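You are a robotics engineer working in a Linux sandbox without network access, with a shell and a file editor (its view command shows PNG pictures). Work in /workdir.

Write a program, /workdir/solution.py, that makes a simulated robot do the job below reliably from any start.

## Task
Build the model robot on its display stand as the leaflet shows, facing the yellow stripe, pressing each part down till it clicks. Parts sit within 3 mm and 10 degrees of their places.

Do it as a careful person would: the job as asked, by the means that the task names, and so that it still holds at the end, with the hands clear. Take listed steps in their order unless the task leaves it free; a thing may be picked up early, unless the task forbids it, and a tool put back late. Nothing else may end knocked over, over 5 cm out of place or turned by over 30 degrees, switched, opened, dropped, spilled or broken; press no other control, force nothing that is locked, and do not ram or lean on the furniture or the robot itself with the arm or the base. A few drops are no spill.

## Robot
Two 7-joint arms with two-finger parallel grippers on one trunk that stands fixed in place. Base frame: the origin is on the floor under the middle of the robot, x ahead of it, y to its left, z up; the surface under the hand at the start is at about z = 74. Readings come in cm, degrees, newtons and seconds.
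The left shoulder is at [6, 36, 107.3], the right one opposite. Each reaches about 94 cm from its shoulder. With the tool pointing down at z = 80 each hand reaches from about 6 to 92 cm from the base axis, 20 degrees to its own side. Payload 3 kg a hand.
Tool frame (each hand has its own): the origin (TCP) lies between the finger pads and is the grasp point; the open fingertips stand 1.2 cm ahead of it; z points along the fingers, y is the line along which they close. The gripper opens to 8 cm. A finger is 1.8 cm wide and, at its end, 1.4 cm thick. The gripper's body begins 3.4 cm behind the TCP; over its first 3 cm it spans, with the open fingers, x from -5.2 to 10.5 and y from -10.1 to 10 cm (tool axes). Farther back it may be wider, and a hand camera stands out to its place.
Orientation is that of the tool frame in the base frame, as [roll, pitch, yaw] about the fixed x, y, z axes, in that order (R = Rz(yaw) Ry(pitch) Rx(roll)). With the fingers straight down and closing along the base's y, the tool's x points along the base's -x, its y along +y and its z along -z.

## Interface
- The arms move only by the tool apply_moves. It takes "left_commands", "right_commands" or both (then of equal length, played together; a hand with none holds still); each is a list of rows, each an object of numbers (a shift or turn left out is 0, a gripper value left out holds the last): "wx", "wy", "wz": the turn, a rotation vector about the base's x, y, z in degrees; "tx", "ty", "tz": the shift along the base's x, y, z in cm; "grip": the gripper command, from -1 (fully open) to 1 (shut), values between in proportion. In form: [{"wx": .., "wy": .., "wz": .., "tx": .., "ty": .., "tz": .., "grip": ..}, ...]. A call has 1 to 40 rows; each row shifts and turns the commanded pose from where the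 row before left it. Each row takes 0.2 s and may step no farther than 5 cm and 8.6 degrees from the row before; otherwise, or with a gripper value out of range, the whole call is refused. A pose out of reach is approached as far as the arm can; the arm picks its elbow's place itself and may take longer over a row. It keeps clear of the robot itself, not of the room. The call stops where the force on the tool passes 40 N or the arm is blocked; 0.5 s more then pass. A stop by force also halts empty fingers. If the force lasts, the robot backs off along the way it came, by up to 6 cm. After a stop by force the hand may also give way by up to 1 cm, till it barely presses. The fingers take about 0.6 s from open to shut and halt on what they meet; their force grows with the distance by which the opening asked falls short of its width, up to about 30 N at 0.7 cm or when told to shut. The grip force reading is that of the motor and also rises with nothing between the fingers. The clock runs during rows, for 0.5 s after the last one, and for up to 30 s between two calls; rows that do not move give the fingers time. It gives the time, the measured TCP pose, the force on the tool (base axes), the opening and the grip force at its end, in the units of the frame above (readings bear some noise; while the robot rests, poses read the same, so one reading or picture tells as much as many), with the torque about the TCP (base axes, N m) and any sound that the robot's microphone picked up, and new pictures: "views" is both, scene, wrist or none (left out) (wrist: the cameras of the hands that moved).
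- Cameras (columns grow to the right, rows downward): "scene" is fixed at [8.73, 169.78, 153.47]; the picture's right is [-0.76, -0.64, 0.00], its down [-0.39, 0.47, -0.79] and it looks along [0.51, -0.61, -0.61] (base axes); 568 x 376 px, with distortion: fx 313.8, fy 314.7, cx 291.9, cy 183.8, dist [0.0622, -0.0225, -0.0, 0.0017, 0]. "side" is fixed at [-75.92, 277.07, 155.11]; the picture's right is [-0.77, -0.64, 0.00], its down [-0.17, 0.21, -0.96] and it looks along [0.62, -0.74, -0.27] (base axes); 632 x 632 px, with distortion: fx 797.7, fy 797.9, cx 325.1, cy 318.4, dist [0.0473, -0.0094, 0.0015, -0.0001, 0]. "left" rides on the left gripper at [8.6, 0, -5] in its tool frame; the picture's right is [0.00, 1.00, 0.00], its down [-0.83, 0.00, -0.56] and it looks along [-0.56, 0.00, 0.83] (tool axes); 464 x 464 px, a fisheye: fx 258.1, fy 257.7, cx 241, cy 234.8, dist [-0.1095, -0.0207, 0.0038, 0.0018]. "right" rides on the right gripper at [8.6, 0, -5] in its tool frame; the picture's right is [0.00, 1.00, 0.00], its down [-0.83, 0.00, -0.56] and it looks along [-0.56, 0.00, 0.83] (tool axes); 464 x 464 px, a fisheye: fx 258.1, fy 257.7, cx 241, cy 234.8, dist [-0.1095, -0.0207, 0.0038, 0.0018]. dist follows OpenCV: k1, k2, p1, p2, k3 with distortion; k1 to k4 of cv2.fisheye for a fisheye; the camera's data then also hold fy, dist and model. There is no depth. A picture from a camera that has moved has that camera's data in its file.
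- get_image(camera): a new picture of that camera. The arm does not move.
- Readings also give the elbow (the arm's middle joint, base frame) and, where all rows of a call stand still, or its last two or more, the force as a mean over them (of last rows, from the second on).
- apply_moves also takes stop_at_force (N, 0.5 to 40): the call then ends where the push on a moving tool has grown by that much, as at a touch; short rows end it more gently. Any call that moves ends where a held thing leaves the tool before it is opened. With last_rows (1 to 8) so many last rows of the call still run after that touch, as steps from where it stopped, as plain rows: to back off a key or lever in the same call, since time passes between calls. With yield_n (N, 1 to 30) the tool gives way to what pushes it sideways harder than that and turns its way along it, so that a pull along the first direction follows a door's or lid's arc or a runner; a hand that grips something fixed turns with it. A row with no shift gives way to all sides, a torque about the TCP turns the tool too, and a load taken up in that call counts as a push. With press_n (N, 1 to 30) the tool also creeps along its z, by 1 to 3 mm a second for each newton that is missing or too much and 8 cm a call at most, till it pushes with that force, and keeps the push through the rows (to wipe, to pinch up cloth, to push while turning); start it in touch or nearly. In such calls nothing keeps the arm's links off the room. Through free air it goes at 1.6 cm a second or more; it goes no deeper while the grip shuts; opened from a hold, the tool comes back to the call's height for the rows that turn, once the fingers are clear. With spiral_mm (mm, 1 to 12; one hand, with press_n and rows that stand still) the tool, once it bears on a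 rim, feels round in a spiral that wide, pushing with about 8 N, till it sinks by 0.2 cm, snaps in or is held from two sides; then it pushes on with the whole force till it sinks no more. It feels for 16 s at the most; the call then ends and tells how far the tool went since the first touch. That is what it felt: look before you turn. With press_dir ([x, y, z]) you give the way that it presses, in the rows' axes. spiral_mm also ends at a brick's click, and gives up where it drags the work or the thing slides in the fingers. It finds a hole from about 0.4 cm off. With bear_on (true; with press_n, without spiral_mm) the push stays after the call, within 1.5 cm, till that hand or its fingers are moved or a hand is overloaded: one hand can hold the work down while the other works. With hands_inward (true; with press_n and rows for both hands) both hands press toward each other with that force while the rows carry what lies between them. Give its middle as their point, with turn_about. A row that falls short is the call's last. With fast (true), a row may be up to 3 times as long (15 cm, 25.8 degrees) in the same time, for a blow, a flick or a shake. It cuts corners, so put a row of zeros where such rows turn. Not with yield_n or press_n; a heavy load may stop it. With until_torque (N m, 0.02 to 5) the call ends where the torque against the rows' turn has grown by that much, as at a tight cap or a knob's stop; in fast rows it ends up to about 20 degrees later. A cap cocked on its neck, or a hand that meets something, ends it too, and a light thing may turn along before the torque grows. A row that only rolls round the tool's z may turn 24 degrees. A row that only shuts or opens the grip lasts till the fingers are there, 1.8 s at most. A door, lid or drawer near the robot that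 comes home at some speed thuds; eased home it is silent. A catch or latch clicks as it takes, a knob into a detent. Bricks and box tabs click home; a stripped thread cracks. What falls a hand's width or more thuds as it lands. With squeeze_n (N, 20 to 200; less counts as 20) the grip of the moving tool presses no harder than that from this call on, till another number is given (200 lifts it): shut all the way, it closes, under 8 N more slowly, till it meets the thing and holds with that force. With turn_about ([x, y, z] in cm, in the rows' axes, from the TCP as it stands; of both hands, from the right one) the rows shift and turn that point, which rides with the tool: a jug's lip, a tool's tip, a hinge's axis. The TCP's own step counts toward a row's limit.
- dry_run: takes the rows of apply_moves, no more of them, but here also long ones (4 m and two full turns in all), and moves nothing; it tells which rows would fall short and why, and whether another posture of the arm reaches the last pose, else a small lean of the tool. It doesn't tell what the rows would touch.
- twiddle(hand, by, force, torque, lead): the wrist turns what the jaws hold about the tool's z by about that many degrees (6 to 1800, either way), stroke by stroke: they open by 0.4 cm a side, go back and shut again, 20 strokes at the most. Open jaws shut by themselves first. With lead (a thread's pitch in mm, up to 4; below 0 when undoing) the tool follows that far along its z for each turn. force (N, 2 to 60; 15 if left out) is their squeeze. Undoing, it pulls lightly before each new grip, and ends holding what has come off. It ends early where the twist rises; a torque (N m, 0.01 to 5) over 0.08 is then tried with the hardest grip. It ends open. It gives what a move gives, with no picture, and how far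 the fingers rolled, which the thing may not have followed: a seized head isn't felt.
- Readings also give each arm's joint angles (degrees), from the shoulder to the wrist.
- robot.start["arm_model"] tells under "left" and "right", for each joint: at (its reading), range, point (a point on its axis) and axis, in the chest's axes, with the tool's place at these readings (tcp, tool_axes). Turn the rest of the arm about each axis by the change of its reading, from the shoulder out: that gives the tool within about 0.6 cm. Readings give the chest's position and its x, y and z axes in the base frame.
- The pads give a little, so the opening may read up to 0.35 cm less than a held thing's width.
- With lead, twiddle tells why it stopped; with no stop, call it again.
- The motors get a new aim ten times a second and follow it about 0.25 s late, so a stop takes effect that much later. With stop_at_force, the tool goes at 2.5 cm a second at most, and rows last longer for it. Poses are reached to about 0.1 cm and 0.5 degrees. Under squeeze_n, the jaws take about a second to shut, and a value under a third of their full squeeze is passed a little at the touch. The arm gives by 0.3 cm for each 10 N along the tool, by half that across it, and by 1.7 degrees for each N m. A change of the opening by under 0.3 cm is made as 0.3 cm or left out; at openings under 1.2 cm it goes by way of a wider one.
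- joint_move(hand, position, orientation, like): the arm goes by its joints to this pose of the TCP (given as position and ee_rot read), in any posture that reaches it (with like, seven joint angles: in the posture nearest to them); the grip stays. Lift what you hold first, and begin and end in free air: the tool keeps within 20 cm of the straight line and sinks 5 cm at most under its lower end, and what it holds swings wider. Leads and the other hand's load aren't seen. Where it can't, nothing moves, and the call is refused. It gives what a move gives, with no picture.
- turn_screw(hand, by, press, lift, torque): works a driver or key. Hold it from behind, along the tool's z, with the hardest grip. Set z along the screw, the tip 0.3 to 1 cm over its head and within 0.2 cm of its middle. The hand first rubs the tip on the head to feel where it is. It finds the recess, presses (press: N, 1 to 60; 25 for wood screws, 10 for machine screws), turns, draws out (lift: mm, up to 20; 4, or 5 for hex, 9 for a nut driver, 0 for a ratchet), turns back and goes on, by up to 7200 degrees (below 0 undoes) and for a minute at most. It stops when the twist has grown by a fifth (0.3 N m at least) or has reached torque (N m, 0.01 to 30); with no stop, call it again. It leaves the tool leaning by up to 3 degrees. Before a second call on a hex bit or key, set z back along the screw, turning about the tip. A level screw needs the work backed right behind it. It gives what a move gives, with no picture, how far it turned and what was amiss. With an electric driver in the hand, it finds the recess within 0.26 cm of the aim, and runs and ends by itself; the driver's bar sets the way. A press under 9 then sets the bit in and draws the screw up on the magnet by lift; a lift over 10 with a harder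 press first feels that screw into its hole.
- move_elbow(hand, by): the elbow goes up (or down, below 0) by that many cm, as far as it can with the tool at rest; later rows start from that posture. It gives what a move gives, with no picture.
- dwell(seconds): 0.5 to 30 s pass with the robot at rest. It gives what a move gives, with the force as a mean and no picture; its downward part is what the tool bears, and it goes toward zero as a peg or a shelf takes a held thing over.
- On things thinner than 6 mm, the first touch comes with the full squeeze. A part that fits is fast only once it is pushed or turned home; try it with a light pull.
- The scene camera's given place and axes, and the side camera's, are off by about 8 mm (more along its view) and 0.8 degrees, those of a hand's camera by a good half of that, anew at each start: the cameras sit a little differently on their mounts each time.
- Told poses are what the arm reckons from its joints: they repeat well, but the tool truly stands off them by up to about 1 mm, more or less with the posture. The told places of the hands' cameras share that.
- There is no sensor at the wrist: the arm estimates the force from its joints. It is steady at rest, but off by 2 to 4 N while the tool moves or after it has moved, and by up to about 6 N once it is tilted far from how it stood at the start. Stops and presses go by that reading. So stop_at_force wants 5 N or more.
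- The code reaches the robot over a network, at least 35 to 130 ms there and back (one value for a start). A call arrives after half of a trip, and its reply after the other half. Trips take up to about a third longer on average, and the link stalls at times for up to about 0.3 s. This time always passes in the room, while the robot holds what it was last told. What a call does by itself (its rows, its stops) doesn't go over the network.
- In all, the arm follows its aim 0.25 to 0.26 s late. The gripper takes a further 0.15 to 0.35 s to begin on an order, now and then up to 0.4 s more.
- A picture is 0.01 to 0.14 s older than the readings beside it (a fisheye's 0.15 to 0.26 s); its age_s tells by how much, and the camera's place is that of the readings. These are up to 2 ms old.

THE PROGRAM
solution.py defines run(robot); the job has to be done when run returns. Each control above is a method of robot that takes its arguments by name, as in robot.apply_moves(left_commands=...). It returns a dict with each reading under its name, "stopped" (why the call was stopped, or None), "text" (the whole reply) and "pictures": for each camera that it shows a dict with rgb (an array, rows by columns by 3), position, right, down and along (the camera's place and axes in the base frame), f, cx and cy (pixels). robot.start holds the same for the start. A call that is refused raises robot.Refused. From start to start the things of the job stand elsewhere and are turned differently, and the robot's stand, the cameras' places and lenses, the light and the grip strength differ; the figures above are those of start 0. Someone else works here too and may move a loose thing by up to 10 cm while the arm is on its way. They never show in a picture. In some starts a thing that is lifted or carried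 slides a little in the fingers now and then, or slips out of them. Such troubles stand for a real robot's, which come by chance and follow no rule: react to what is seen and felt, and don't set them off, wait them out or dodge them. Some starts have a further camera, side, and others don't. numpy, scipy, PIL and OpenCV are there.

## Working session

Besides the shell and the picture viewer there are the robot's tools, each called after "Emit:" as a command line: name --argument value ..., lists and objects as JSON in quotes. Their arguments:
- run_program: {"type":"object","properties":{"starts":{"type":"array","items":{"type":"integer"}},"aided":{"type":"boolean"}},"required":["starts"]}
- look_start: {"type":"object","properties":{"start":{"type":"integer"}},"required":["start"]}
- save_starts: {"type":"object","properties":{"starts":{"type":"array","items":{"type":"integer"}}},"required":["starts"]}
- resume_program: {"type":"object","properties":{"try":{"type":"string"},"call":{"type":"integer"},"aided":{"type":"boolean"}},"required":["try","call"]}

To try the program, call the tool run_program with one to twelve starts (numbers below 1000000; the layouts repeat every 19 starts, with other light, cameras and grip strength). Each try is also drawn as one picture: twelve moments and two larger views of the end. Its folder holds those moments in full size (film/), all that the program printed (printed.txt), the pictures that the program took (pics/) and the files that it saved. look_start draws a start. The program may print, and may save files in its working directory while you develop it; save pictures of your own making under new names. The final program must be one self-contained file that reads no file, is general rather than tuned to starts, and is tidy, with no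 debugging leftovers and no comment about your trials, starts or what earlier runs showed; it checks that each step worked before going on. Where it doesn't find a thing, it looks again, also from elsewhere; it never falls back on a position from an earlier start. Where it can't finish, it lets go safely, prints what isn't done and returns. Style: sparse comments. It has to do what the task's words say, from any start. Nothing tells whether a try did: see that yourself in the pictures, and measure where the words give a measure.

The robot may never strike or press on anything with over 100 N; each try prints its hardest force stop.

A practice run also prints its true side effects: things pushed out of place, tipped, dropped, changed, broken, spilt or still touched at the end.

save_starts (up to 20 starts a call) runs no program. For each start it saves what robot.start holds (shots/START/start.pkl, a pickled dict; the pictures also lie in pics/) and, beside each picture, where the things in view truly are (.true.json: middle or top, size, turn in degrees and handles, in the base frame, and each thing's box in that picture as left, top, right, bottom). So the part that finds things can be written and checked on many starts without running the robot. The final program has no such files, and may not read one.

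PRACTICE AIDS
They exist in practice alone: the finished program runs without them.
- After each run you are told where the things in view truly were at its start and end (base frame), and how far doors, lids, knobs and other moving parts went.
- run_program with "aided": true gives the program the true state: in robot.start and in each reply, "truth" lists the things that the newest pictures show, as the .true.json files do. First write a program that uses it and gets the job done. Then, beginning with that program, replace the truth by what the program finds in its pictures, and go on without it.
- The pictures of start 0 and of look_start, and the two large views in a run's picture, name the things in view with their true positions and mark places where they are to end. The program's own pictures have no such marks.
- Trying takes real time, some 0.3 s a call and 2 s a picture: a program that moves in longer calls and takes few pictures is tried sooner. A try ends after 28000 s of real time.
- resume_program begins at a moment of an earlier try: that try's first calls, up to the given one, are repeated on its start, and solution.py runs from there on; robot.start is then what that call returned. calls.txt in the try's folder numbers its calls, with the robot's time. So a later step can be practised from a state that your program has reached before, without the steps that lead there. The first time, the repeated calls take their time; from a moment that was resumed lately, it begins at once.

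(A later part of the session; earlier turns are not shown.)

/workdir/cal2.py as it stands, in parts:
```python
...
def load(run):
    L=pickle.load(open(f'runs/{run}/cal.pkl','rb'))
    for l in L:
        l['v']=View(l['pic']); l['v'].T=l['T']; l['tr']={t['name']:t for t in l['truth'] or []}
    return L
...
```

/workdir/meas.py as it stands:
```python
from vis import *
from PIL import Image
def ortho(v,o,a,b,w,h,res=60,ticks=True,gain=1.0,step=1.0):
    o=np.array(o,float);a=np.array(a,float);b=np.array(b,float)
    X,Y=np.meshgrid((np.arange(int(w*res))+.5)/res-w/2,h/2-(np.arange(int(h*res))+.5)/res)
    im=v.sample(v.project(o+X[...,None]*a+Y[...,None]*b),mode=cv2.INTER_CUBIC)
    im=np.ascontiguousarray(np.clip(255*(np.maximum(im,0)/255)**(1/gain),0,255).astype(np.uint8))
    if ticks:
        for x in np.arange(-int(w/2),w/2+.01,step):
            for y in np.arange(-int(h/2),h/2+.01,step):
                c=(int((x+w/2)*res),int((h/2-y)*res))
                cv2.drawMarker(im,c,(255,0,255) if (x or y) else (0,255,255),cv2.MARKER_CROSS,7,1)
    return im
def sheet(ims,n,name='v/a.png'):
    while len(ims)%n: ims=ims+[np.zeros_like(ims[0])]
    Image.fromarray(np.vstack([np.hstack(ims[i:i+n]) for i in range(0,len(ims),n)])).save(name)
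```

```bash
cd /workdir; cat src/g_job.py; cat dev_log.py mk.py tr.sh sv.py build.py
```

```text
from f_plan import *


# ---------------------------------------------------------------- getting one's bearings

def first_sight(rig):
    """A rough pose of the stand, from high over the desk."""
    anything = boxes([(35, 150, -100, 100, 0, 92)])
    for place, hand in itertools.product((None, (52, 17), (64, 17), (44, 22)), HANDS):
        if place:
            rig.travel(hand, shift([place[0], SIDE[hand] * place[1], 104]) @ DOWN, anything)
        stand = spot_stand([rig.look(hand)], (40, -35), (95, 35))
        if stand is not None:
            return stand
    raise Trouble('the stand is not in view')


def circle_stand(rig, hand, stand, obstacles):
    """Views the stand from several sides and calibrates the hand's camera roughly by them."""
    views, stands, used = [], [], []
    for _ in range(8):
        poses, _, cost = rig.stances(hand, stand[:3, 3], 19, (15, 30, 45), obstacles)
        for T in used[-3:]:
            cost += np.maximum(70 - np.degrees(norm(untwist(inv(T) @ poses)[:, 3:])), 0) / 12
            cost += np.maximum(25 - angle(T[:3, 2], poses[:, :3, 2]), 0) / 20
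        rig.take(hand, poses, cost, obstacles)
        used.append(rig.tool(hand))
        view = rig.look(hand)
        seen = spot_stand([view], stand[:2, 3] - 12, stand[:2, 3] + 12)
        if seen is not None:
            if apart(seen, stand)[0] > 3.5:
                views, stands = [], []
            views, stands, stand = views + [view], stands + [seen], seen
        if len(views) == 4:
            return views, *calibrate_by_stand(views, stands)
    raise Trouble(f'the {hand} camera does not make out the stand')


def overlook(rig, hand, middle, obstacles, visit=0):
    """Pictures of one half of the desk; each visit takes them from other places."""
    views = []
    for y in np.array([8, 22, 36]) + 7 * (visit % 2):
        eye = middle + ((-10, SIDE[hand] * y, 27), (-4, SIDE[hand] * y, 23), (-14, SIDE[hand] * y, 22))[visit % 3]
        yaw, pitch = lattice((0, 25, 50), (0, 12, 24)).T
        poses = shift(eye) @ turn(Z, -SIDE[hand] * yaw) @ turn(Y, -pitch) @ DOWN @ shift(-rig.mount[hand][:3, 3])
        poses[:, 2, 3] += np.maximum(2.5 - gaps(gripper(poses, 8), obstacles), 0) * 2
        try:
            rig.take(hand, poses, pitch / 12 + yaw / 50 + 10 * (rig.chain[hand].inverse(poses)[1] < 12), obstacles)
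        except NoWay:
            continue
        views.append(rig.look(hand))
    return views


def get_bearings(rig):
    """Calibrates both cameras on the stand and the mat's grid. Gives the desk, the hands' resting poses and the views."""
    stand = first_sight(rig)
    middle = stand[:3, 3] - (3.5, 0, 1.4)
    parks = {hand: shift(middle + (-16, SIDE[hand] * 38, 28)) @ DOWN for hand in HANDS}
    rough = joined(boxes(ROOM + [(-15, 26, -56, 56, 0, 6)], shift(middle)),
                   boxes([(0, 6, -56, 56, 0, 34)], shift(middle + (13.8, 0, -.8)) @ turn(Y, LEAFLET_LEAN)))
    rig.travel('right', parks['right'], rough)
    views, fixes = {}, {}
    for hand in HANDS:
        views[hand], fixes[hand], stand = circle_stand(rig, hand, stand, rough)
        views[hand] += overlook(rig, hand, middle, rough)
        rig.travel(hand, parks[hand], rough)
        for view in views[hand]:
            view.pose = view.told @ fixes[hand]
    every = views['left'] + views['right']
    mat, mats = find_mat(every, stand), {}
    for hand in HANDS:
        rig.fix[hand], mats[hand] = calibrate_by_grid(views[hand], fixes[hand], mat)
    rig.mat = mat = placed(turn(Z, heading(mats['right'])), [*np.mean([*mats.values()], 0)[:2, 3], MAT_TOP])
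    for hand in HANDS:
        rig.base[hand] = rig.offset[hand] = mat @ inv(mats[hand])
        for view in views[hand]:
            view.pose = rig.base[hand] @ view.told @ rig.fix[hand]
            pin(view, mat)
    stand = placed(turn(Z, heading(stand)), [*stand[:2, 3], MAT_TOP + 1.4])
    return Desk(every, mat, fit(views['right'][:4], SHAPES['stand'], stand, slack=ON_MAT)), parks, every


# ---------------------------------------------------------------- building

ON_MAT = (.5, .5, .005, .02, .02, 5)
PEG = .7


class Builder:
    def __init__(self, rig):
        self.rig, self.shunned, self.surveys = rig, [], 0
        self.desk, self.parks, views = get_bearings(rig)
        self.sort_out(views, 0)

    def planner(self, name):
        return Planner(self.rig, self.desk, name, self.parks, self.shunned)

    # moving about

    def move(self, hand, goal):
        rig, obstacles = self.rig, self.desk.obstacles()
        hub = self.desk.mat @ shift([-5, SIDE[hand] * 26, 20]) @ DOWN
        for stops in ([], [backed(goal, 6)], [backed(rig.tool(hand), 5)], [hub], [hub, backed(goal, 6)]):
            try:
                for pose in stops + [goal]:
                    rig.travel(hand, pose, obstacles)
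                return
            except NoWay:
                pass
        raise NoWay(f'the {hand} hand finds no free way')

    def park(self, hand):
        if apart(self.rig.tool(hand), self.parks[hand])[0] > 2:
            self.move(hand, self.parks[hand])

    def let_go(self, hand):
        rig = self.rig
        rig.load[hand] = None
        rig.grip(hand, rig.width(hand) + SLACK + .1)
        rig.line(hand, backed(rig.tool(hand), BACK + .5), stop_at_force=15)

    # looking for things

    def sort_out(self, views, margin):
        desk = self.desk
        names = [name for name in SEATS if name not in desk.built]
        desk.search(views, names, desk.mat[:2, 3] - (15, 49 + margin), desk.mat[:2, 3] + (14.6 + margin, 49 + margin),
                    on_stand=margin > 0)

    def survey(self):
        self.surveys += 1
        views = []
        for hand in HANDS:
            self.park(OTHER[hand])
            self.rig.grip(hand, 8)
            views += overlook(self.rig, hand, self.desk.mat[:3, 3], self.desk.obstacles(), self.surveys)
        self.sort_out(views, 7)

    def look_round(self, target, distance=17):
        """Two pictures of a place from different sides."""
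        rig, views = self.rig, []
        hand = 'left' if target[1] > self.desk.mat[1, 3] / 2 else 'right'
        self.park(OTHER[hand])
        rig.grip(hand, 8)
        for _ in range(2):
            poses, sight, cost = rig.stances(hand, target, distance, (25, 40), self.desk.obstacles())
            for view in views:
                cost += np.maximum(55 - angle(target - view.eye, sight), 0) / 8
            rig.take(hand, poses, cost, self.desk.obstacles())
            views.append(rig.look(hand))
        return views

    def locate(self, name):
        """Finds a loose part and measures its pose from close by. Gives the pictures."""
        desk = self.desk
        for attempt in range(7):
            if name not in desk.parts:
                self.survey()
            if name in desk.parts:
                target = apply(desk.parts[name], SHAPES[name].middle)
                views = self.look_round(target)
                desk.search(views, [name], target[:2] - 3, target[:2] + 3, .2, 12, True, .6 if attempt < 2 else .42)
                if name in desk.parts:
                    return views
                desk.search(views, [name], target[:2] - 12, target[:2] + 12, on_stand=True)
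        raise Lost(f'the {name} is nowhere to be seen')

    def find_stand(self):
        desk = self.desk
        for distance in (30, 36, 42):
            views = self.look_round(desk.stand[:3, 3], distance)
            stand = spot_stand(views, desk.stand[:2, 3] - 12, desk.stand[:2, 3] + 12, model(desk.built))
            if stand is not None:
                stand = placed(turn(Z, heading(stand)), [*stand[:2, 3], MAT_TOP + 1.4])
                desk.stand = fit(views, model(desk.built), stand, slack=ON_MAT)
                return
        raise Lost('the model no longer stands on the mat')

    def follow_stand(self, view, hand):
        """Refits the stand's pose by the model in a picture."""
        desk, shape = self.desk, model(self.desk.built)
        bodies = [(SHAPES[self.rig.load[hand].name], self.rig.part(hand))] if self.rig.load[hand] else []
        for reaches in ((5, 3, 2, 1.5), (20, 14, 10, 7, 5, 3, 2, 1.5)):
            stand = fit([view], shape, desk.stand, reaches, bodies, ON_MAT)
            if likeness([view], shape, stand, bodies).quality > .5:
                desk.stand = stand
                return
        raise Moved('the stand is not where it was')

    def inspect(self, hand, views):
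        """Refits the held part's pose in the hand; it may have slid or turned between the pads."""
        rig, load = self.rig, self.rig.load[hand]
        shape, tool, bodies = SHAPES[load.name], rig.tool(hand), [(model(self.desk.built), self.desk.stand)]
        prior, fits = tool @ load.pose, []
        for degrees, sink in ((0, 0), (0, .5), (14, 0), (-14, 0), (0, 1.1), (30, .3), (-30, .3)):
            T = shift(-sink * Z) @ tool @ turn(Y, degrees) @ load.pose
            T = fit(views, shape, T, (9, 6, 4, 3, 2, 1.5), bodies, (.15, .2, .3, 4, 12, 4), tool)
            fits.append((likeness(views, shape, T, bodies).quality - .04 * bool(fits), T))
            if fits[0][0] > .7 and alike(load.name, fits[0][1], prior, .25, 4):
                break
        quality, T = max(fits, key=lambda f: f[0])
        if quality < .3:
            raise Unsure(f'the {load.name} does not sit in the {hand} hand as expected')
        if alike(load.name, T, prior, .25, 4):
            T = fit(views, shape, T, (2, 1.5), bodies, (.04, .2, .04, 1, 3, 1), tool, prior)
        rig.load[hand] = load._replace(pose=inv(tool) @ T)

    # handling a part

    def seize(self, hand, name, T, grasp, width):
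        """From just behind the grasp, takes hold of the part at T."""
        rig, tool = self.rig, T @ grasp
        rig.line(hand, backed(tool, BACK - .5))
        if rig.line(hand, tool, .5, stop_at_force=10):
            rig.settle(hand, tool)
            square = squared(name, inv(rig.tool(hand)) @ T)
            if max(min(width, square.width[0]) - .7, EMPTY) < rig.grip(hand, 0) < width + .4:
                rig.load[hand] = Load(name, inv(square.pose[0]), rig.width(hand))
                return
            rig.grip(hand, width + SLACK)
        self.shunned.append((hand, tool))
        rig.line(hand, backed(tool))
        raise Trouble(f'the {hand} hand did not get hold of the {name}')

    def fetch(self, name):
        rig, desk, shape = self.rig, self.desk, SHAPES[name]
        views = self.locate(name)
        T, planner = desk.parts[name], self.planner(name)
        pick = planner.from_rest(T)[1] or planner.askew(T)
        if not pick:
            raise Trouble(f'no grasp reaches the {name}')
        hand, grasp = pick.hand, inv(T) @ pick.tool
        self.park(OTHER[hand])
        rig.grip(hand, pick.width + SLACK)
        try:
            self.move(hand, backed(pick.tool))
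        except NoWay:
            self.shunned.append((hand, pick.tool))
            raise
        view, bodies = rig.look(hand), desk.bodies(T[:3, 3], name)
        T = fit(views + [view], shape, T, (3, 2, 1.5), bodies, (.3, .3, .1, 3, 3, 5))
        if likeness([view], shape, T, bodies).quality < .3:
            raise Trouble(f'the {name} is no longer where it was')
        self.seize(hand, name, T, grasp, pick.width)
        del desk.parts[name]
        rig.line(hand, raised(rig.tool(hand), 3), 1., stop_at_force=15)
        self.inspect(hand, [rig.look(hand)])

    def lay(self, hand, plan):
        rig, name = self.rig, self.rig.load[hand].name
        lying = plan.tool @ rig.load[hand].pose
        self.move(hand, raised(plan.tool, 3))
        self.inspect(hand, [rig.look(hand)])
        tool = rig.tool(hand)
        room = min(apply(rig.part(hand), SHAPES[name].corners)[:, 2].min() - .03, bottom(gripper(tool, rig.width(hand), SLACK)) - .15)
        rig.line(hand, raised(tool, MAT_TOP - room), .4, stop_at_force=8)
        self.let_go(hand)
        self.desk.parts[name] = lying

    def hand_over(self, giver, plan):
        rig, taker, name = self.rig, OTHER[giver], self.rig.load[giver].name
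        grasp, width = plan.next_grasp.pose, plan.next_grasp.width
        planned = rig.load[giver].pose
        self.move(giver, plan.tool)
        self.inspect(giver, [rig.look(giver)])
        if not alike(name, planned, rig.load[giver].pose, .3, 6):
            return
        rig.grip(taker, width + SLACK)
        self.move(taker, backed(rig.part(giver) @ grasp))
        self.inspect(giver, [rig.look(giver), rig.look(taker)])
        if not alike(name, planned, rig.load[giver].pose, .4, 8):
            return
        self.seize(taker, name, rig.part(giver), grasp, width)
        self.let_go(giver)
        self.inspect(taker, [rig.look(taker), rig.look(giver)])

    def seat(self, hand, plan):
        rig, desk, name = self.rig, self.desk, self.rig.load[hand].name
        planned = rig.load[hand].pose
        turned = inv(desk.seat(name)) @ plan.tool @ planned

        def above(height, aside=(0, 0)):
            return shift([*aside, height]) @ desk.seat(name) @ turned @ inv(rig.load[hand].pose)

        heights = np.arange(4.5, 12, 1.5)
        free = gaps(boxes(SHAPES[name].bounds, raised(desk.seat(name), heights[:, None])), desk.things()) > 1.5
        self.move(hand, above(heights[free.argmax()]))
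        for height in (PEG + .8, PEG + .25):
            view = rig.look(hand)
            self.inspect(hand, [view])
            self.follow_stand(view, hand)
            if not alike(name, planned, rig.load[hand].pose, .4, 8):
                rig.line(hand, raised(rig.tool(hand), 3))
                return
            gap = rig.part(hand)[2, 3] - desk.seat(name)[2, 3]
            if apart(rig.tool(hand), above(gap))[0] > .15:
                rig.line(hand, above(gap))
            if not rig.line(hand, above(height), .5, stop_at_force=10):
                raise Trouble(f'the {name} meets something on its way down')
        rig.settle(hand, above(PEG + .25), rig.load[hand].pose[:3, 3])
        self.push_home(hand)
        desk.built += (name,)
        self.let_go(hand)

    def push_home(self, hand):
        rig, name = self.rig, self.rig.load[hand].name
        level, rig.heard = self.desk.seat(name)[2, 3], ''
        if rig.press(hand, 8) > level + .5 and rig.press(hand, 8, spiral_mm=4) > level + .45:
            raise Trouble(f'the {name} does not find its peg')
        for newtons in (18, 25, 30, 30):
            if 'snap' not in rig.heard:
                rig.press(hand, newtons)
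        if 'snap' not in rig.heard:
            raise Trouble(f'the {name} does not click')

    def recover(self, name, trouble):
        """Gets the hands clear after a step that failed."""
        rig = self.rig
        for hand in HANDS:
            if not rig.holds(hand):
                if gaps(gripper(rig.tool(hand)[None], rig.width(hand)), joined(self.desk.things(), rig.standing(OTHER[hand])))[0] < 1.5:
                    self.let_go(hand)
        for hand in HANDS:
            if rig.holds(hand):
                rig.line(hand, raised(rig.tool(hand), 2.5))

    def add(self, name):
        """Gets one part from where it lies to its seat."""
        rig, self.shunned, troubles = self.rig, [], 0
        for _ in range(24):
            try:
                hand = next((hand for hand in HANDS if rig.holds(hand)), None)
                if hand is None:
                    self.fetch(name)
                    continue
                self.park(OTHER[hand])
                plan = self.planner(name).from_hand(hand)
                if not plan.step:
                    raise Trouble(f'no way on with the {name}')
                {'seat': self.seat, 'pass': self.hand_over, 'lay': self.lay}[plan.step](hand, plan)
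            except Lost:
                raise
            except Trouble as trouble:
                troubles += 1
                if troubles == 3:
                    raise
                self.recover(name, trouble)
            if name in self.desk.built:
                return
        raise Trouble(f'the {name} could not be fitted')


def run(robot):
    builder = Builder(Rig(robot))
    for name in SEATS:
        builder.add(name)
    for hand in HANDS:
        builder.park(hand)
import pickle,time,traceback
NAME={'green trimmed leg':'green leg','red trimmed leg':'red leg','green trimmed arm':'green arm','red trimmed arm':'red arm','green shoulder guard':'green guard','red shoulder guard':'red guard','robot waist':'waist','robot chest':'chest','robot backpack':'backpack','robot head':'head','yellow beacon':'beacon','robot shield':'shield','robot mallet':'mallet','display stand':'stand'}
np.set_printoptions(precision=2,suppress=True,linewidth=200)
class Dev: log=open('trace.txt','w'); calls=0; looks=[]; truth={}; rig=None; builder=None; states={}; likes=[]
def note(*a): print(f'[{Dev.calls}]',*a,file=Dev.log,flush=True)
def six(D): x=untwist(D); return np.r_[x[:3],np.degrees(x[3:])]
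def wrap(cls,name,after=None,before=None):
    f=getattr(cls,name) if not isinstance(cls,dict) else cls[name]
    def g(*a,**k):
        b=before(*a,**k) if before else None
        r=f(*a,**k)
        if after: after(r,b,*a,**k)
        return r
    if isinstance(cls,dict): cls[name]=g
    else: setattr(cls,name,g)
def _call(r,b,rig,control,**k):
    Dev.rig=rig; s=rig.state
    for t in s.get('truth') or (): Dev.truth[NAME.get(t['name'],t['name'])]=t
    if s['stopped']: note('   STOP',s['stopped'][:110])
    for line in s['text'].splitlines():
        if line.startswith('heard'): note('   ',line)
wrap(Rig,'call',_call)
def _look(view,b,rig,hand):
    d=Dev.builder and getattr(Dev.builder,'desk',None)
    view.number=len(Dev.looks)
    ok,png=cv2.imencode('.png',rig.state['pictures'][hand]['rgb'])
    Dev.looks.append(dict(call=Dev.calls,hand=hand,png=png,pic={k:v for k,v in rig.state['pictures'][hand].items() if k!='rgb'},pose=view.pose,tools={h:rig.tool(h) for h in HANDS},told={h:rig.told(h) for h in HANDS},
        widths={h:rig.width(h) for h in HANDS},load={h:rig.load[h] and tuple(rig.load[h]) for h in HANDS},truth=rig.state.get('truth'),
        stand=d and d.stand,built=d and d.built,parts=d and dict(d.parts),mat=rig.mat,raw=rig.base[hand]@view.told@rig.fix[hand]))
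wrap(Rig,'look',_look)
def _press(z,b,rig,hand,n,*a,**k):
    d=Dev.builder.desk; name=rig.load[hand].name; rel=inv(d.seat(name))@rig.part(hand)
    note('   press',n,*k,'at',rel[:3,3],'F0',b[2],'F',rig.state.get(hand+'_force'))
wrap(Rig,'press',_press,lambda rig,hand,*a,**k:rig.state[hand+'_force'])
wrap(globals(),'likeness',lambda r,b,*a,**k:Dev.likes.append(round(float(r.quality),2)))
def _ins0(B,hand,views): Dev.likes=[]; return B.rig.load[hand].pose
def _ins(r,b,B,hand,views):
    L=B.rig.load[hand]; D=L.pose@inv(b); c=b[:3,3]
    note('   inspect',hand,[v.number for v in views],'socket',apply(D,c)-c,'rot',six(D)[3:].round(1),Dev.likes)
    for v in views: Dev.looks[v.number]['held']=(L.name,B.rig.part(hand))
wrap(Builder,'inspect',_ins,_ins0)
def _fs0(B,*a): Dev.likes=[]; return B.desk.stand
def _fs(r,b,B,view,hand):
    note('   stand',six(inv(b)@B.desk.stand)[[0,1,5]],Dev.likes,'pin',apply(view.pose@inv(Dev.looks[view.number]['raw']),B.rig.tool(hand)[:3,3])-B.rig.tool(hand)[:3,3]); Dev.looks[view.number]['stand']=B.desk.stand
wrap(Builder,'follow_stand',_fs,_fs0)
def _search(r,b,d,views,names,low,high,*a,**k):
    off={n:round(float(norm(apply(d.parts[n],SHAPES[n].middle)-Dev.truth[n]['centre'])),1) for n in names if n in d.parts and n in Dev.truth}
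    note('  search',[v.number for v in views],names[0] if len(names)==1 else len(names),'missing',[n for n in names if n not in d.parts],'best',max(Dev.likes,default=0),'off',{n:o for n,o in off.items() if o>.3 or len(names)==1},f'{time.process_time()-b:.0f}s')
def _s0(*a,**k): Dev.likes=[]; return time.process_time()
wrap(Desk,'search',_search,_s0)
wrap(Planner,'from_hand',lambda p,b,P,hand:note('  plan',hand,p.step,round(float(p.cost),1),p.step and f'tilt {angle(p.tool[:3,2],-Z):.0f}',f'{time.process_time()-b:.0f}s'),_s0)
wrap(Builder,'seize',lambda r,b,B,hand,name,T,grasp,width:note('  seized',hand,'close','xyz'[np.abs(grasp[:3,1]).argmax()],grasp[:3,3],grasp[:3,2].round(1),'w',round(float(width),2),B.rig.width(hand),'like',b),lambda *a:Dev.likes[-1:])
def _snap(B,*a):
    r=B.rig
    Dev.states[Dev.calls]=pickle.dumps(dict(desk={**vars(B.desk),'fixtures':tuple(B.desk.fixtures)},builder={k:v for k,v in vars(B).items() if k not in('rig','desk')},chain={h:vars(r.chain[h]) for h in HANDS},
        load={h:r.load[h] and tuple(r.load[h]) for h in HANDS},rig={k:v for k,v in vars(r).items() if k not in('robot','state','chain','load')},state={k:v for k,v in r.state.items() if k not in('pictures','truth')}))
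for m in('fetch','seat','hand_over','lay'): wrap(Builder,m,None,_snap)
def resumed(robot,blob):
    S=pickle.loads(blob); new=lambda c,d:(o:=c.__new__(c),vars(o).update(d))[0]
    rig=new(Rig,S['rig']); rig.robot=robot; rig.state={**S['state'],**robot.start}; rig.chain={h:new(Chain,S['chain'][h]) for h in HANDS}; rig.load={h:L and Load(*L) for h,L in S['load'].items()}
    B=new(Builder,S['builder']); B.rig=rig; B.desk=new(Desk,S['desk']); B.desk.fixtures=Boxes(*B.desk.fixtures); return B
class Counted:
    def __init__(s,robot): s.robot=robot
    def __getattr__(s,k):
        f=getattr(s.robot,k)
        if k in('start','Refused'): return f
        def g(*a,**kw): Dev.calls+=1; return f(*a,**kw)
        return g
def _add(B,name): Dev.builder=B; note(name.upper(),'t',round(B.rig.state['t']),'cpu',round(time.process_time()))
wrap(Builder,'add',None,_add)
wrap(Builder,'sort_out',None,lambda B,*a:setattr(Dev,'builder',B))
for m in('survey','find_stand','lay','hand_over'): wrap(Builder,m,None,lambda *a,m=m:note(' ',m))
wrap(Rig,'find_way',lambda r,b,rig,hand,goal,o:r is None and note('   no way',hand,goal[:3,3],f'{time.process_time()-b:.0f}s'),lambda *a:time.process_time())
_init=Trouble.__init__
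def _trouble(self,*a):
    _init(self,*a)
    if not isinstance(self,NoWay): note(' TROUBLE',*a,Dev.likes[-8:])
Trouble.__init__=_trouble
_run=run
def run(robot):
    Dev.t0=time.time()
    try:
        if 'RESUME' in globals():
            Dev.calls=RESUME[0]; B=Dev.builder=resumed(Counted(robot),RESUME[1])
            for name in [n for n in SEATS if n not in B.desk.built][:RESUME[2]]: B.add(name)
        else: _run(Counted(robot))
    except Exception as e: print('FAILED',repr(e)); note(traceback.format_exc()[-900:])
    B=Dev.builder
    print('built',B and len(B.desk.built),'calls',Dev.calls,'pictures',len(Dev.looks),'cpu',round(time.process_time()),'min',round((time.time()-Dev.t0)/60))
    pickle.dump(dict(looks=Dev.looks,states=Dev.states,fixtures=B and tuple(B.desk.fixtures)),open('log.pkl','wb'))
# mk.py            : dev build;   mk.py RUN CALL [parts] : dev build that resumes (prints the call to resume at)
import sys,glob,pickle,os
files=sorted(glob.glob('src/[a-z]_*.py'))+['dev_log.py']
if len(sys.argv)>1:
    S=pickle.load(open(glob.glob(f'runs/{sys.argv[1]}*')[0]+'/log.pkl','rb'))['states']; call=max(c for c in S if c<=int(sys.argv[2]))
    open('/tmp/resume.py','w').write(f'RESUME=({call},{S[call]!r},{sys.argv[3] if len(sys.argv)>3 else 13})\n'); files.append('/tmp/resume.py'); print('resume at',call)
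os.system('python3 build.py '+' '.join(files))
#!/bin/bash
# tr.sh RUN [from-regex] : compact trace (quiet lines dropped)
f=$(ls -d runs/$1* | head -1)/trace.txt
sed -n "/${2:-.}/,\$p" $f | grep -v '^  File\|^    [a-z~^{}]\|^     \|Traceback\|^<run' | python3 -c "
import sys,re
for l in sys.stdin:
    l=re.sub(r'\s+',' ',l).replace('[ ','[').replace(' ]',']').replace('0.','.').replace('stopped in row','row').replace('; the commanded pose is now the measured one','')
    if '$3'=='' :
        m=re.search(r'inspect .* socket \[(.*?)\] rot \[(.*?)\] \[(.*?)\]',l)
        f=lambda s:[float(x+'0') if x.strip('-')=='.' else float(x) for x in s.replace(',',' ').split()]
        if m and max(map(abs,f(m[1])))<.12 and max(map(abs,f(m[2])))<2.5 and len(f(m[3]))==1: continue
        m=re.search(r'stand \[(.*?)\] \[(.*?)\] pin \[(.*?)\]',l)
        if m and max(map(abs,f(m[1])[:2]))<.1 and min(f(m[2]))>.7 and max(map(abs,f(m[3])))<.15: continue
        if re.search(r'heard: snap|hand_over|it sank',l): continue
    print(l[:150])
"
# sv.py RUN size px n n n  : overlay pictures (size 0 = whole picture)
from dv import *
L=looks(sys.argv[1]); size=float(sys.argv[2]); px=int(sys.argv[3]); ims=[]
for a in sys.argv[4:]:
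    n=int(a.rstrip('r').split(':')[0]); l=L[n]; v=lview(l); items=scene(l)
    if size==0: ims.append(cv2.resize(v.rgb.astype(np.uint8),(px,px),interpolation=cv2.INTER_CUBIC)); continue
    c=None
    if ':' in a:
        k=a.rstrip('r').split(':')[1].replace('_',' ')
        c=l['tools'][l['hand']][:3,3] if k=='tcp' else apply(l['stand'],np.array([0,0,float(k[1:])])) if k[0]=='z' else apply(l['parts'][k],SHAPES[k].middle)
    c=apply(items[0][1],items[0][0].middle) if c is None else c
    items=[(s,T) for s,T in items if norm(apply(T,s.middle)-c)<size+s.radius]
    ims.append(draw(v,items,size,px,centre=c,lines=not a.endswith('r')))
sheet(ims,max(1,min(len(ims),1400//px)))
import re,sys,glob
files=sys.argv[1:] or sorted(glob.glob('src/[a-z]_*.py'))
out='\n\n'.join(re.sub(r'^from [a-z]_\w+ import \*\n+','',open(f).read(),flags=re.M) for f in files)
open('solution.py','w').write(out); print(len(out.splitlines()),'lines')
```

```bash
cd /workdir; ls runs; cat dv.py; ls runs/015_start26; ./tr.sh 015_start26 SHIELD v | head -60
```

```text
002_start1
003_start0
004_start9
005_start9
006_start9
007_start9
008_start9
009_start9
010_start22
011_start19
011_start20
011_start21
011_start23
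011_start24
011_start25
011_start26
011_start27
012_start19
013_start19
014_start19
015_start19
015_start20
015_start22
015_start26
import sys,pickle,time,glob; sys.path.insert(0,'src')
from importlib import import_module
globals().update({k:v for k,v in vars(import_module(sorted(glob.glob("src/[a-z]_*.py"))[-1][4:-3])).items() if not k.startswith("__")})
from meas import sheet
np.set_printoptions(precision=2,suppress=True,linewidth=170)
NAME={'green trimmed leg':'green leg','red trimmed leg':'red leg','green trimmed arm':'green arm','red trimmed arm':'red arm','green shoulder guard':'green guard','red shoulder guard':'red guard','robot waist':'waist','robot chest':'chest','robot backpack':'backpack','robot head':'head','yellow beacon':'beacon','robot shield':'shield','robot mallet':'mallet','display stand':'stand'}
RUNS=['011_start19','011_start21','010_start22','011_start23','011_start24','011_start25','011_start26','011_start27']
PAINT=np.uint8([(20,20,20),(128,128,128),(255,255,255),(255,140,0),(220,0,0),(0,180,0),(255,255,0),(0,220,220),(140,90,50),(40,70,160)])
def draw(v,items,size=10,px=400,gain=1.2,centre=None,lines=True):
    c=apply(items[0][1],items[0][0].middle) if centre is None else np.array(centre); o=v.eye; d=unit(c-o)
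    u=np.cross(d,Z)
    if norm(u)<.3: u=-v.pose[:3,0]; u=u-d*(u@d)
    u=unit(u); w=np.cross(u,d)
    a,b=np.meshgrid((np.arange(px)+.5)/px-.5,.5-(np.arange(px)+.5)/px)
    im=v.sample(v.rgb,v.project(c+size*(a[...,None]*u+b[...,None]*w)),cv2.INTER_CUBIC)
    im=np.ascontiguousarray(np.clip(255*(np.maximum(im,0)/255)**(1/gain),0,255).astype(np.uint8))
    for sh,T in items if lines else ():
        i=sh.outline(apply(inv(T),o))[0]
        for k in i:
            P=apply(T,sh.points[k]+np.outer([-.25,.25],sh.along[k])*sh.length[k])
            Q=o+(P-o)*((c-o)@d/np.maximum((P-o)@d,.1))[:,None]-c
            q=np.c_[(Q@u/size+.5)*px,(.5-Q@w/size)*px]
            cv2.line(im,tuple(map(int,np.round(q[0]*16-8))),tuple(map(int,np.round(q[1]*16-8))),(255,0,255),1,cv2.LINE_AA,4)
    return im
def mkview(l):
    mount=inv(l['told'])@camera_pose(l['pic'])
    return View(l['pic'],screens(inv(mount),l['width']))
def loadcal(run,tags=None):
    L,mat=pickle.load(open(f'runs/{run}/cal3.pkl','rb'))
    if tags: L=[l for l in L if NAME.get(l['tag'],l['tag']) in tags]
    for l in L:
        l['v']=mkview(l); l['v'].pose=l['T']; l['tr']={NAME.get(t['name'],t['name']):t for t in l['truth']}
    return L,mat
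def looks(run): return pickle.load(open(glob.glob(f'runs/{run}*')[0]+'/log.pkl','rb'))['looks']
def lview(l):
    h=l['hand']; back=inv(l['pose'])@l['tools'][h]
    v=View({**l['pic'],'rgb':cv2.imdecode(l['png'],1)},screens(back,l['widths'][h])+screens(inv(l['pose'])@l['tools'][OTHER[h]],l['widths'][OTHER[h]])); v.pose=l['pose']; return v
def scene(l):
    items=[]
    if l.get('held'): items.append((SHAPES[l['held'][0]],l['held'][1]))
    else: items+=[(SHAPES[L[0]],l['tools'][h]@L[1]) for h,L in l['load'].items() if L]
    if l['stand'] is not None:
        items.append((model(l['built']),l['stand'])); items+=[(SHAPES[n],T) for n,T in l['parts'].items()]
    return items
calls.txt
film
film.png
log.pkl
pics
printed.txt
solution.py
trace.txt
[581] SHIELD t 1148 cpu 129 
[590] search [126, 127] shield missing [] best 1.2 off {'shield': .1} 2s 
[597] seized right close z [-. .5 .69] [-. -1. .] w 1.38 1.33 like [1.11] 
[599] inspect right [129] socket [-.01 -.02 .03] rot [.2 -1.5 .4] [1.06] 
[599] plan right lay 19.1 tilt 2 5s 
[599] lay 
[602] inspect right [130] socket [.01 -.01 .] rot [.2 -.6 .1] [.98] 
[612] search [131, 132] shield missing [] best 1.18 off {'shield': .1} 2s 
[619] seized right close x [-. .5 .5] [. -1. .] w 1.54 1.55 like [1.21] 
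[621] inspect right [134] socket [-.01 .03 -.03] rot [-.5 1.2 -.3] [.98] 
[621] plan right pass 9.4 tilt 45 0s 
[621] hand_over 
[621] no way right [5.43 27.99 85.8] 1s 
[626] inspect right [135] socket [.01 .01 .03] rot [.1 1.2 .1] [.81] 
[631] inspect right [136, 137] socket [-. -. -.03] rot [1. -3.1 .4] [.83] 
[634] seized left close y [-. -1.3 3.25] [. . -1.] w .4 .41 like [.83] 
[638] inspect left [138, 139] socket [-.01 . .01] rot [.6 .1 1.3] [1.02] 
[640] plan left seat 2.7 tilt 1 0s 
[644] inspect left [140] socket [.02 .01 .02] rot [.1 .9 -.] [1.0] 
[644] stand [-.04 .08 -.49] [.73] pin [-.03 .05 .01] 
[647] inspect left [141] socket [.03 -.02 .03] rot [-.4 .5 .1] [.96] 
[647] stand [-.03 -.03 .35] [.64] pin [-.02 .05 .01] 
[650] press 8 at [-.02 .04 -.3] F0 .4 F [-4.1, 1.8, 1.1] 
[651] press 18 at [.17 .03 -.79] F0 1.1 F [-6.6, .7, 16.6] 
[652] press 25 at [.4 .12 -.91] F0 16.6 F [-5.4, -1.7, 23.9] 
[653] press 30 at [.52 .22 -1.] F0 23.9 F [-5.5, -4.2, 29.5] 
[654] press 30 at [.53 .24 -1.02] F0 29.5 F [-5.7, -4.1, 29.4] 
[654] TROUBLE the shield does not click [.64] 
[655] plan left seat 2.8 tilt 1 0s 
[658] inspect left [142] socket [-.02 -.01 -.01] rot [.5 -.3 -.4] [1.03] 
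[658] stand [-.05 .04 .43] [.75] pin [-.03 .03 -.] 
[660] inspect left [143] socket [. -. .] rot [. .1 -.2] [1.02] 
[660] stand [-.01 -.04 .35] [.68] pin [-.04 .04 -.02] 
[664] press 8 at [.02 -.11 -.05] F0 1.5 F [-4.0, .7, 4.7] 
[665] press 18 at [.36 -.15 -.98] F0 4.7 F [-6.7, -2.0, 16.6] 
[666] press 25 at [.43 -.11 -1.11] F0 16.6 F [-7.8, -2.4, 24.2] 
[667] press 30 at [.5 -.02 -1.18] F0 24.2 F [-9.4, -1.3, 29.0] 
[668] press 30 at [.51 -. -1.21] F0 29.0 F [-7.9, -2.2, 3.6] 
[668] TROUBLE the shield does not click [.68] 
[669] plan left seat 2.8 tilt 1 0s 
[672] inspect left [144] socket [.01 .02 .01] rot [.4 .1 -.2] [1.02] 
[672] stand [-.01 .08 -.19] [.77] pin [-.04 .02 .02] 
[674] inspect left [145] socket [. -.01 -.] rot [-.2 .1 .3] [1.01] 
[674] stand [-.01 -.03 .36] [.67] pin [-.06 .03 -.02] 
[676] press 8 at [.04 -.09 .1] F0 1.4 F [-6.4, 1.7, 5.3] 
[677] press 18 at [.19 -.01 -.84] F0 5.3 F [-7.5, .7, 16.2] 
[678] press 25 at [.37 .04 -.95] F0 16.2 F [-7.0, -2.1, 23.8] 
[679] press 30 at [.55 .13 -1.09] F0 23.8 F [-5.7, -5.1, 29.0] 
[680] press 30 at [.56 .16 -1.1] F0 29.0 F [-5.7, -5.0, 29.0] 
[680] TROUBLE the shield does not click [.67] 
 
```

```bash
cd /workdir; ls shots/0 shots/0/pics; python3 -c "
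import json
t=json.load(open('shots/0/pics/000_scene.true.json'))
print(type(t))
for x in (t if isinstance(t,list) else t.get('things',t)): print(x)
" | cut -c1-330
```

```text
shots/0:
pics
start.pkl

shots/0/pics:
000_left.json
000_left.png
000_left.true.json
000_right.json
000_right.png
000_right.true.json
000_scene.json
000_scene.png
000_scene.true.json
000_side.json
000_side.png
000_side.true.json
<class 'dict'>
{'name': 'red trimmed leg', 'centre': [65.3, 12.2, 76.4], 'size': [3.2, 4.8, 7.5], 'yaw': 19.0, 'tilt': 90, 'foot_top_z': [74.8, 78.0], 'box': [400, 113, 412, 123]}
{'name': 'green trimmed leg', 'centre': [62.1, -36.5, 76.3], 'size': [3.2, 4.8, 7.5], 'yaw': -95.0, 'tilt': 92, 'foot_top_z': [74.6, 78.0], 'box': [440, 89, 453, 97]}
{'name': 'robot waist', 'centre': [63.6, 20.7, 76.0], 'size': [6.4, 3.4, 2.4], 'yaw': -170.0, 'tilt': 0, 'foot_top_z': [74.8, 77.2], 'box': [395, 121, 410, 129]}
{'name': 'robot chest', 'centre': [66.9, 31.1, 77.3], 'size': [8.6, 5.3, 5.1], 'yaw': 91.0, 'tilt': 0, 'foot_top_z': [74.8, 79.9], 'box': [380, 122, 393, 134]}
{'name': 'robot backpack', 'centre': [71.8, 40.7, 75.8], 'size': [3.8, 2.0, 4.6], 'yaw': -78.0, 'tilt': 90, 'foot_top_z': [74.8, 76.8], 'box': [363, 131, 374, 139]}
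{'name': 'red trimmed arm', 'centre': [51.7, 1.8, 76.7], 'size': [4.0, 6.8, 6.6], 'yaw': 107.0, 'tilt': 91, 'foot_top_z': [74.6, 78.8], 'box': [431, 114, 446, 123]}
{'name': 'red shoulder guard', 'centre': [50.6, 34.2, 75.4], 'size': [2.8, 3.0, 1.6], 'yaw': -64.0, 'tilt': 17, 'foot_top_z': [74.0, 76.7], 'box': [411, 141, 419, 148]}
{'name': 'green trimmed arm', 'centre': [74.8, -33.4, 75.9], 'size': [4.0, 6.8, 6.6], 'yaw': -7.0, 'tilt': 60, 'foot_top_z': [72.5, 79.3], 'box': [417, 85, 428, 93]}
{'name': 'green shoulder guard', 'centre': [71.9, -14.4, 75.6], 'size': [2.8, 3.0, 1.6], 'yaw': -109.0, 'tilt': 0, 'foot_top_z': [74.8, 76.4], 'box': [413, 98, 419, 103]}
{'name': 'robot head', 'centre': [50.4, -24.4, 76.1], 'size': [3.0, 2.8, 3.2], 'yaw': -23.0, 'tilt': 19, 'foot_top_z': [74.0, 78.3], 'box': [456, 100, 464, 106]}
{'name': 'yellow beacon', 'centre': [74.9, -25.0, 75.5], 'size': [1.6, 1.6, 2.0], 'yaw': -22.0, 'tilt': 90, 'foot_top_z': [74.5, 76.6]}
{'name': 'robot shield', 'centre': [64.0, -30.0, 75.9], 'size': [4.0, 2.3, 6.0], 'yaw': 102.0, 'tilt': 90, 'foot_top_z': [74.8, 77.0], 'box': [433, 92, 445, 97]}
{'name': 'robot mallet', 'centre': [57.4, -37.7, 75.6], 'size': [1.6, 3.0, 5.6], 'yaw': 41.0, 'tilt': 89, 'foot_top_z': [74.7, 76.4], 'box': [450, 91, 462, 96]}
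{'name': 'five hundred yen coin', 'centre': [80.5, 28.1, 74.5], 'size': [2.6, 2.6, 0.2], 'yaw': 0.0, 'tilt': 0, 'foot_top_z': [74.4, 74.6]}
{'name': 'fifty yen coin', 'centre': [80.5, 34.8, 74.5], 'size': [2.1, 2.1, 0.2], 'yaw': -31.0, 'tilt': 0, 'foot_top_z': [74.4, 74.6]}
{'name': 'fifty yen coin', 'centre': [81.1, 31.2, 74.5], 'size': [2.1, 2.1, 0.2], 'yaw': 141.0, 'tilt': 0, 'foot_top_z': [74.4, 74.6]}
```

```bash
cd /workdir; python3 sv.py 015_start26 9 460 141 141r 143 143r 140 140r; ls start0/pics runs/003_start0 runs/003_start0/pics | head -40
```

```text
runs/003_start0:
calls.txt
film
film.png
log.pkl
pics
printed.txt
solution.py

runs/003_start0/pics:
000_left.json
000_left.png
000_right.json
000_right.png
000_scene.json
000_scene.png
000_side.json
000_side.png
002_right.json
002_right.png
004_right.json
004_right.png
006_right.json
006_right.png
009_right.json
009_right.png
011_right.json
011_right.png
013_right.json
013_right.png
016_right.json
016_right.png
018_right.json
018_right.png
020_right.json
020_right.png
023_right.json
023_right.png
025_right.json
025_right.png
```

View /workdir/v/a.png

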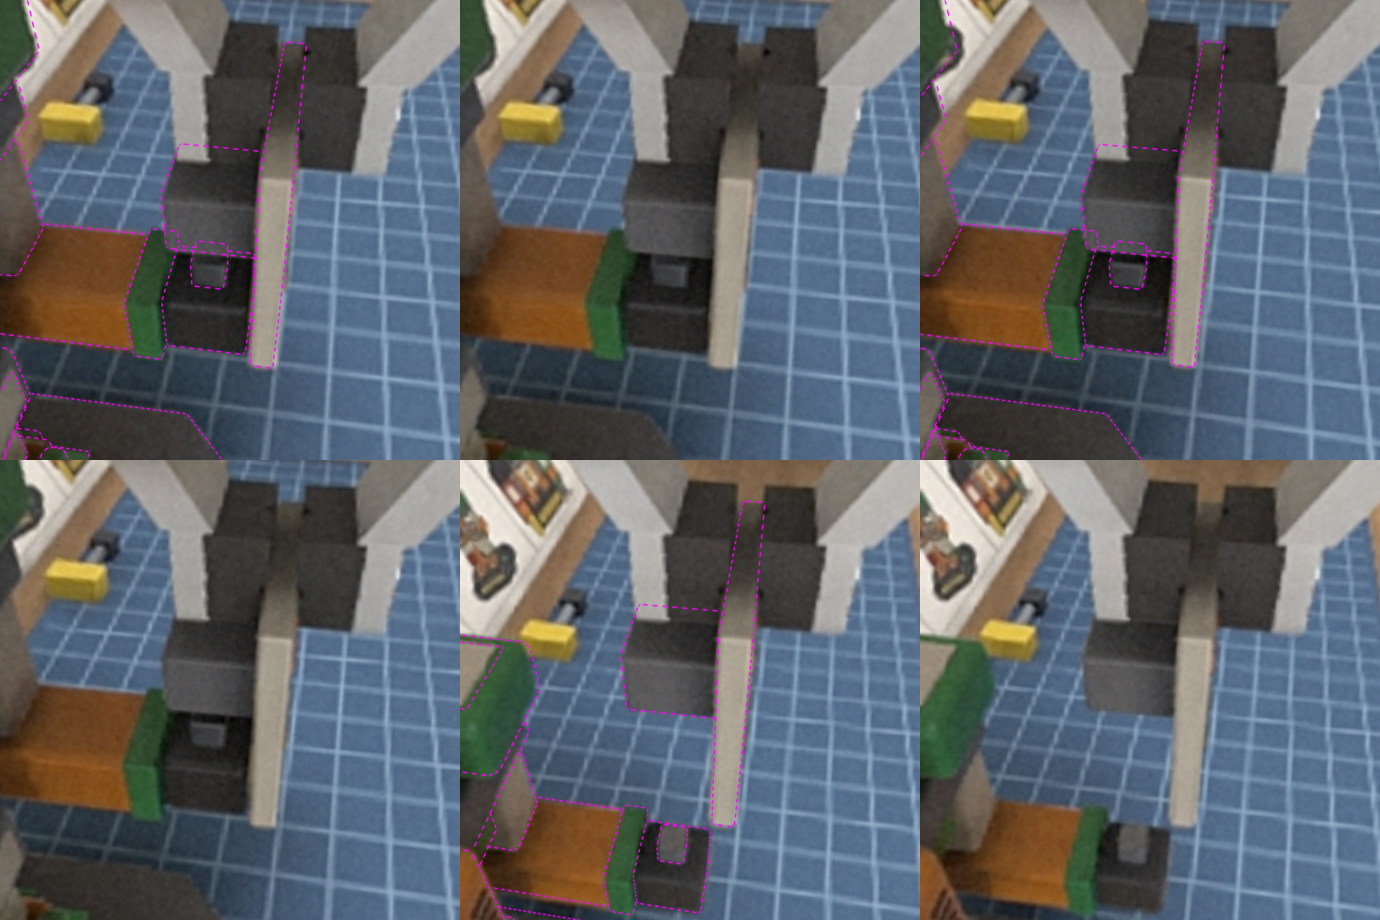

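```bash
cd /workdir; ls runs/015_start26/film; cat runs/015_start26/printed.txt | tail -20; tail -32 runs/015_start26/calls.txt | cut -c1-260
```

```text
00_0s.png
01_53s.png
02_112s.png
03_158s.png
04_231s.png
05_288s.png
06_404s.png
07_528s.png
08_748s.png
09_1028s.png
10_1141s.png
11_1334s.png
FAILED Trouble('the shield does not click')
built 11 calls 680 pictures 146 cpu 152 min 34
649 1280.7 s apply_moves
650 1282.9 s apply_moves
651 1285.0 s apply_moves
652 1287.2 s apply_moves
653 1289.3 s apply_moves
654 1291.5 s apply_moves
655 1293.0 s apply_moves
656 1293.2 s dry_run
657 1294.9 s apply_moves
658 1295.0 s get_image
659 1298.5 s apply_moves
660 1298.5 s get_image
661 1300.6 s apply_moves
662 1301.7 s apply_moves
663 1302.9 s apply_moves
664 1305.0 s apply_moves
665 1307.2 s apply_moves
666 1309.3 s apply_moves
667 1311.4 s apply_moves
668 1313.6 s apply_moves
669 1315.1 s apply_moves
670 1315.3 s dry_run
671 1317.0 s apply_moves
672 1317.0 s get_image
673 1320.7 s apply_moves
674 1320.8 s get_image
675 1322.9 s apply_moves
676 1325.0 s apply_moves
677 1327.2 s apply_moves
678 1329.3 s apply_moves
679 1331.4 s apply_moves
680 1333.6 s apply_moves
```

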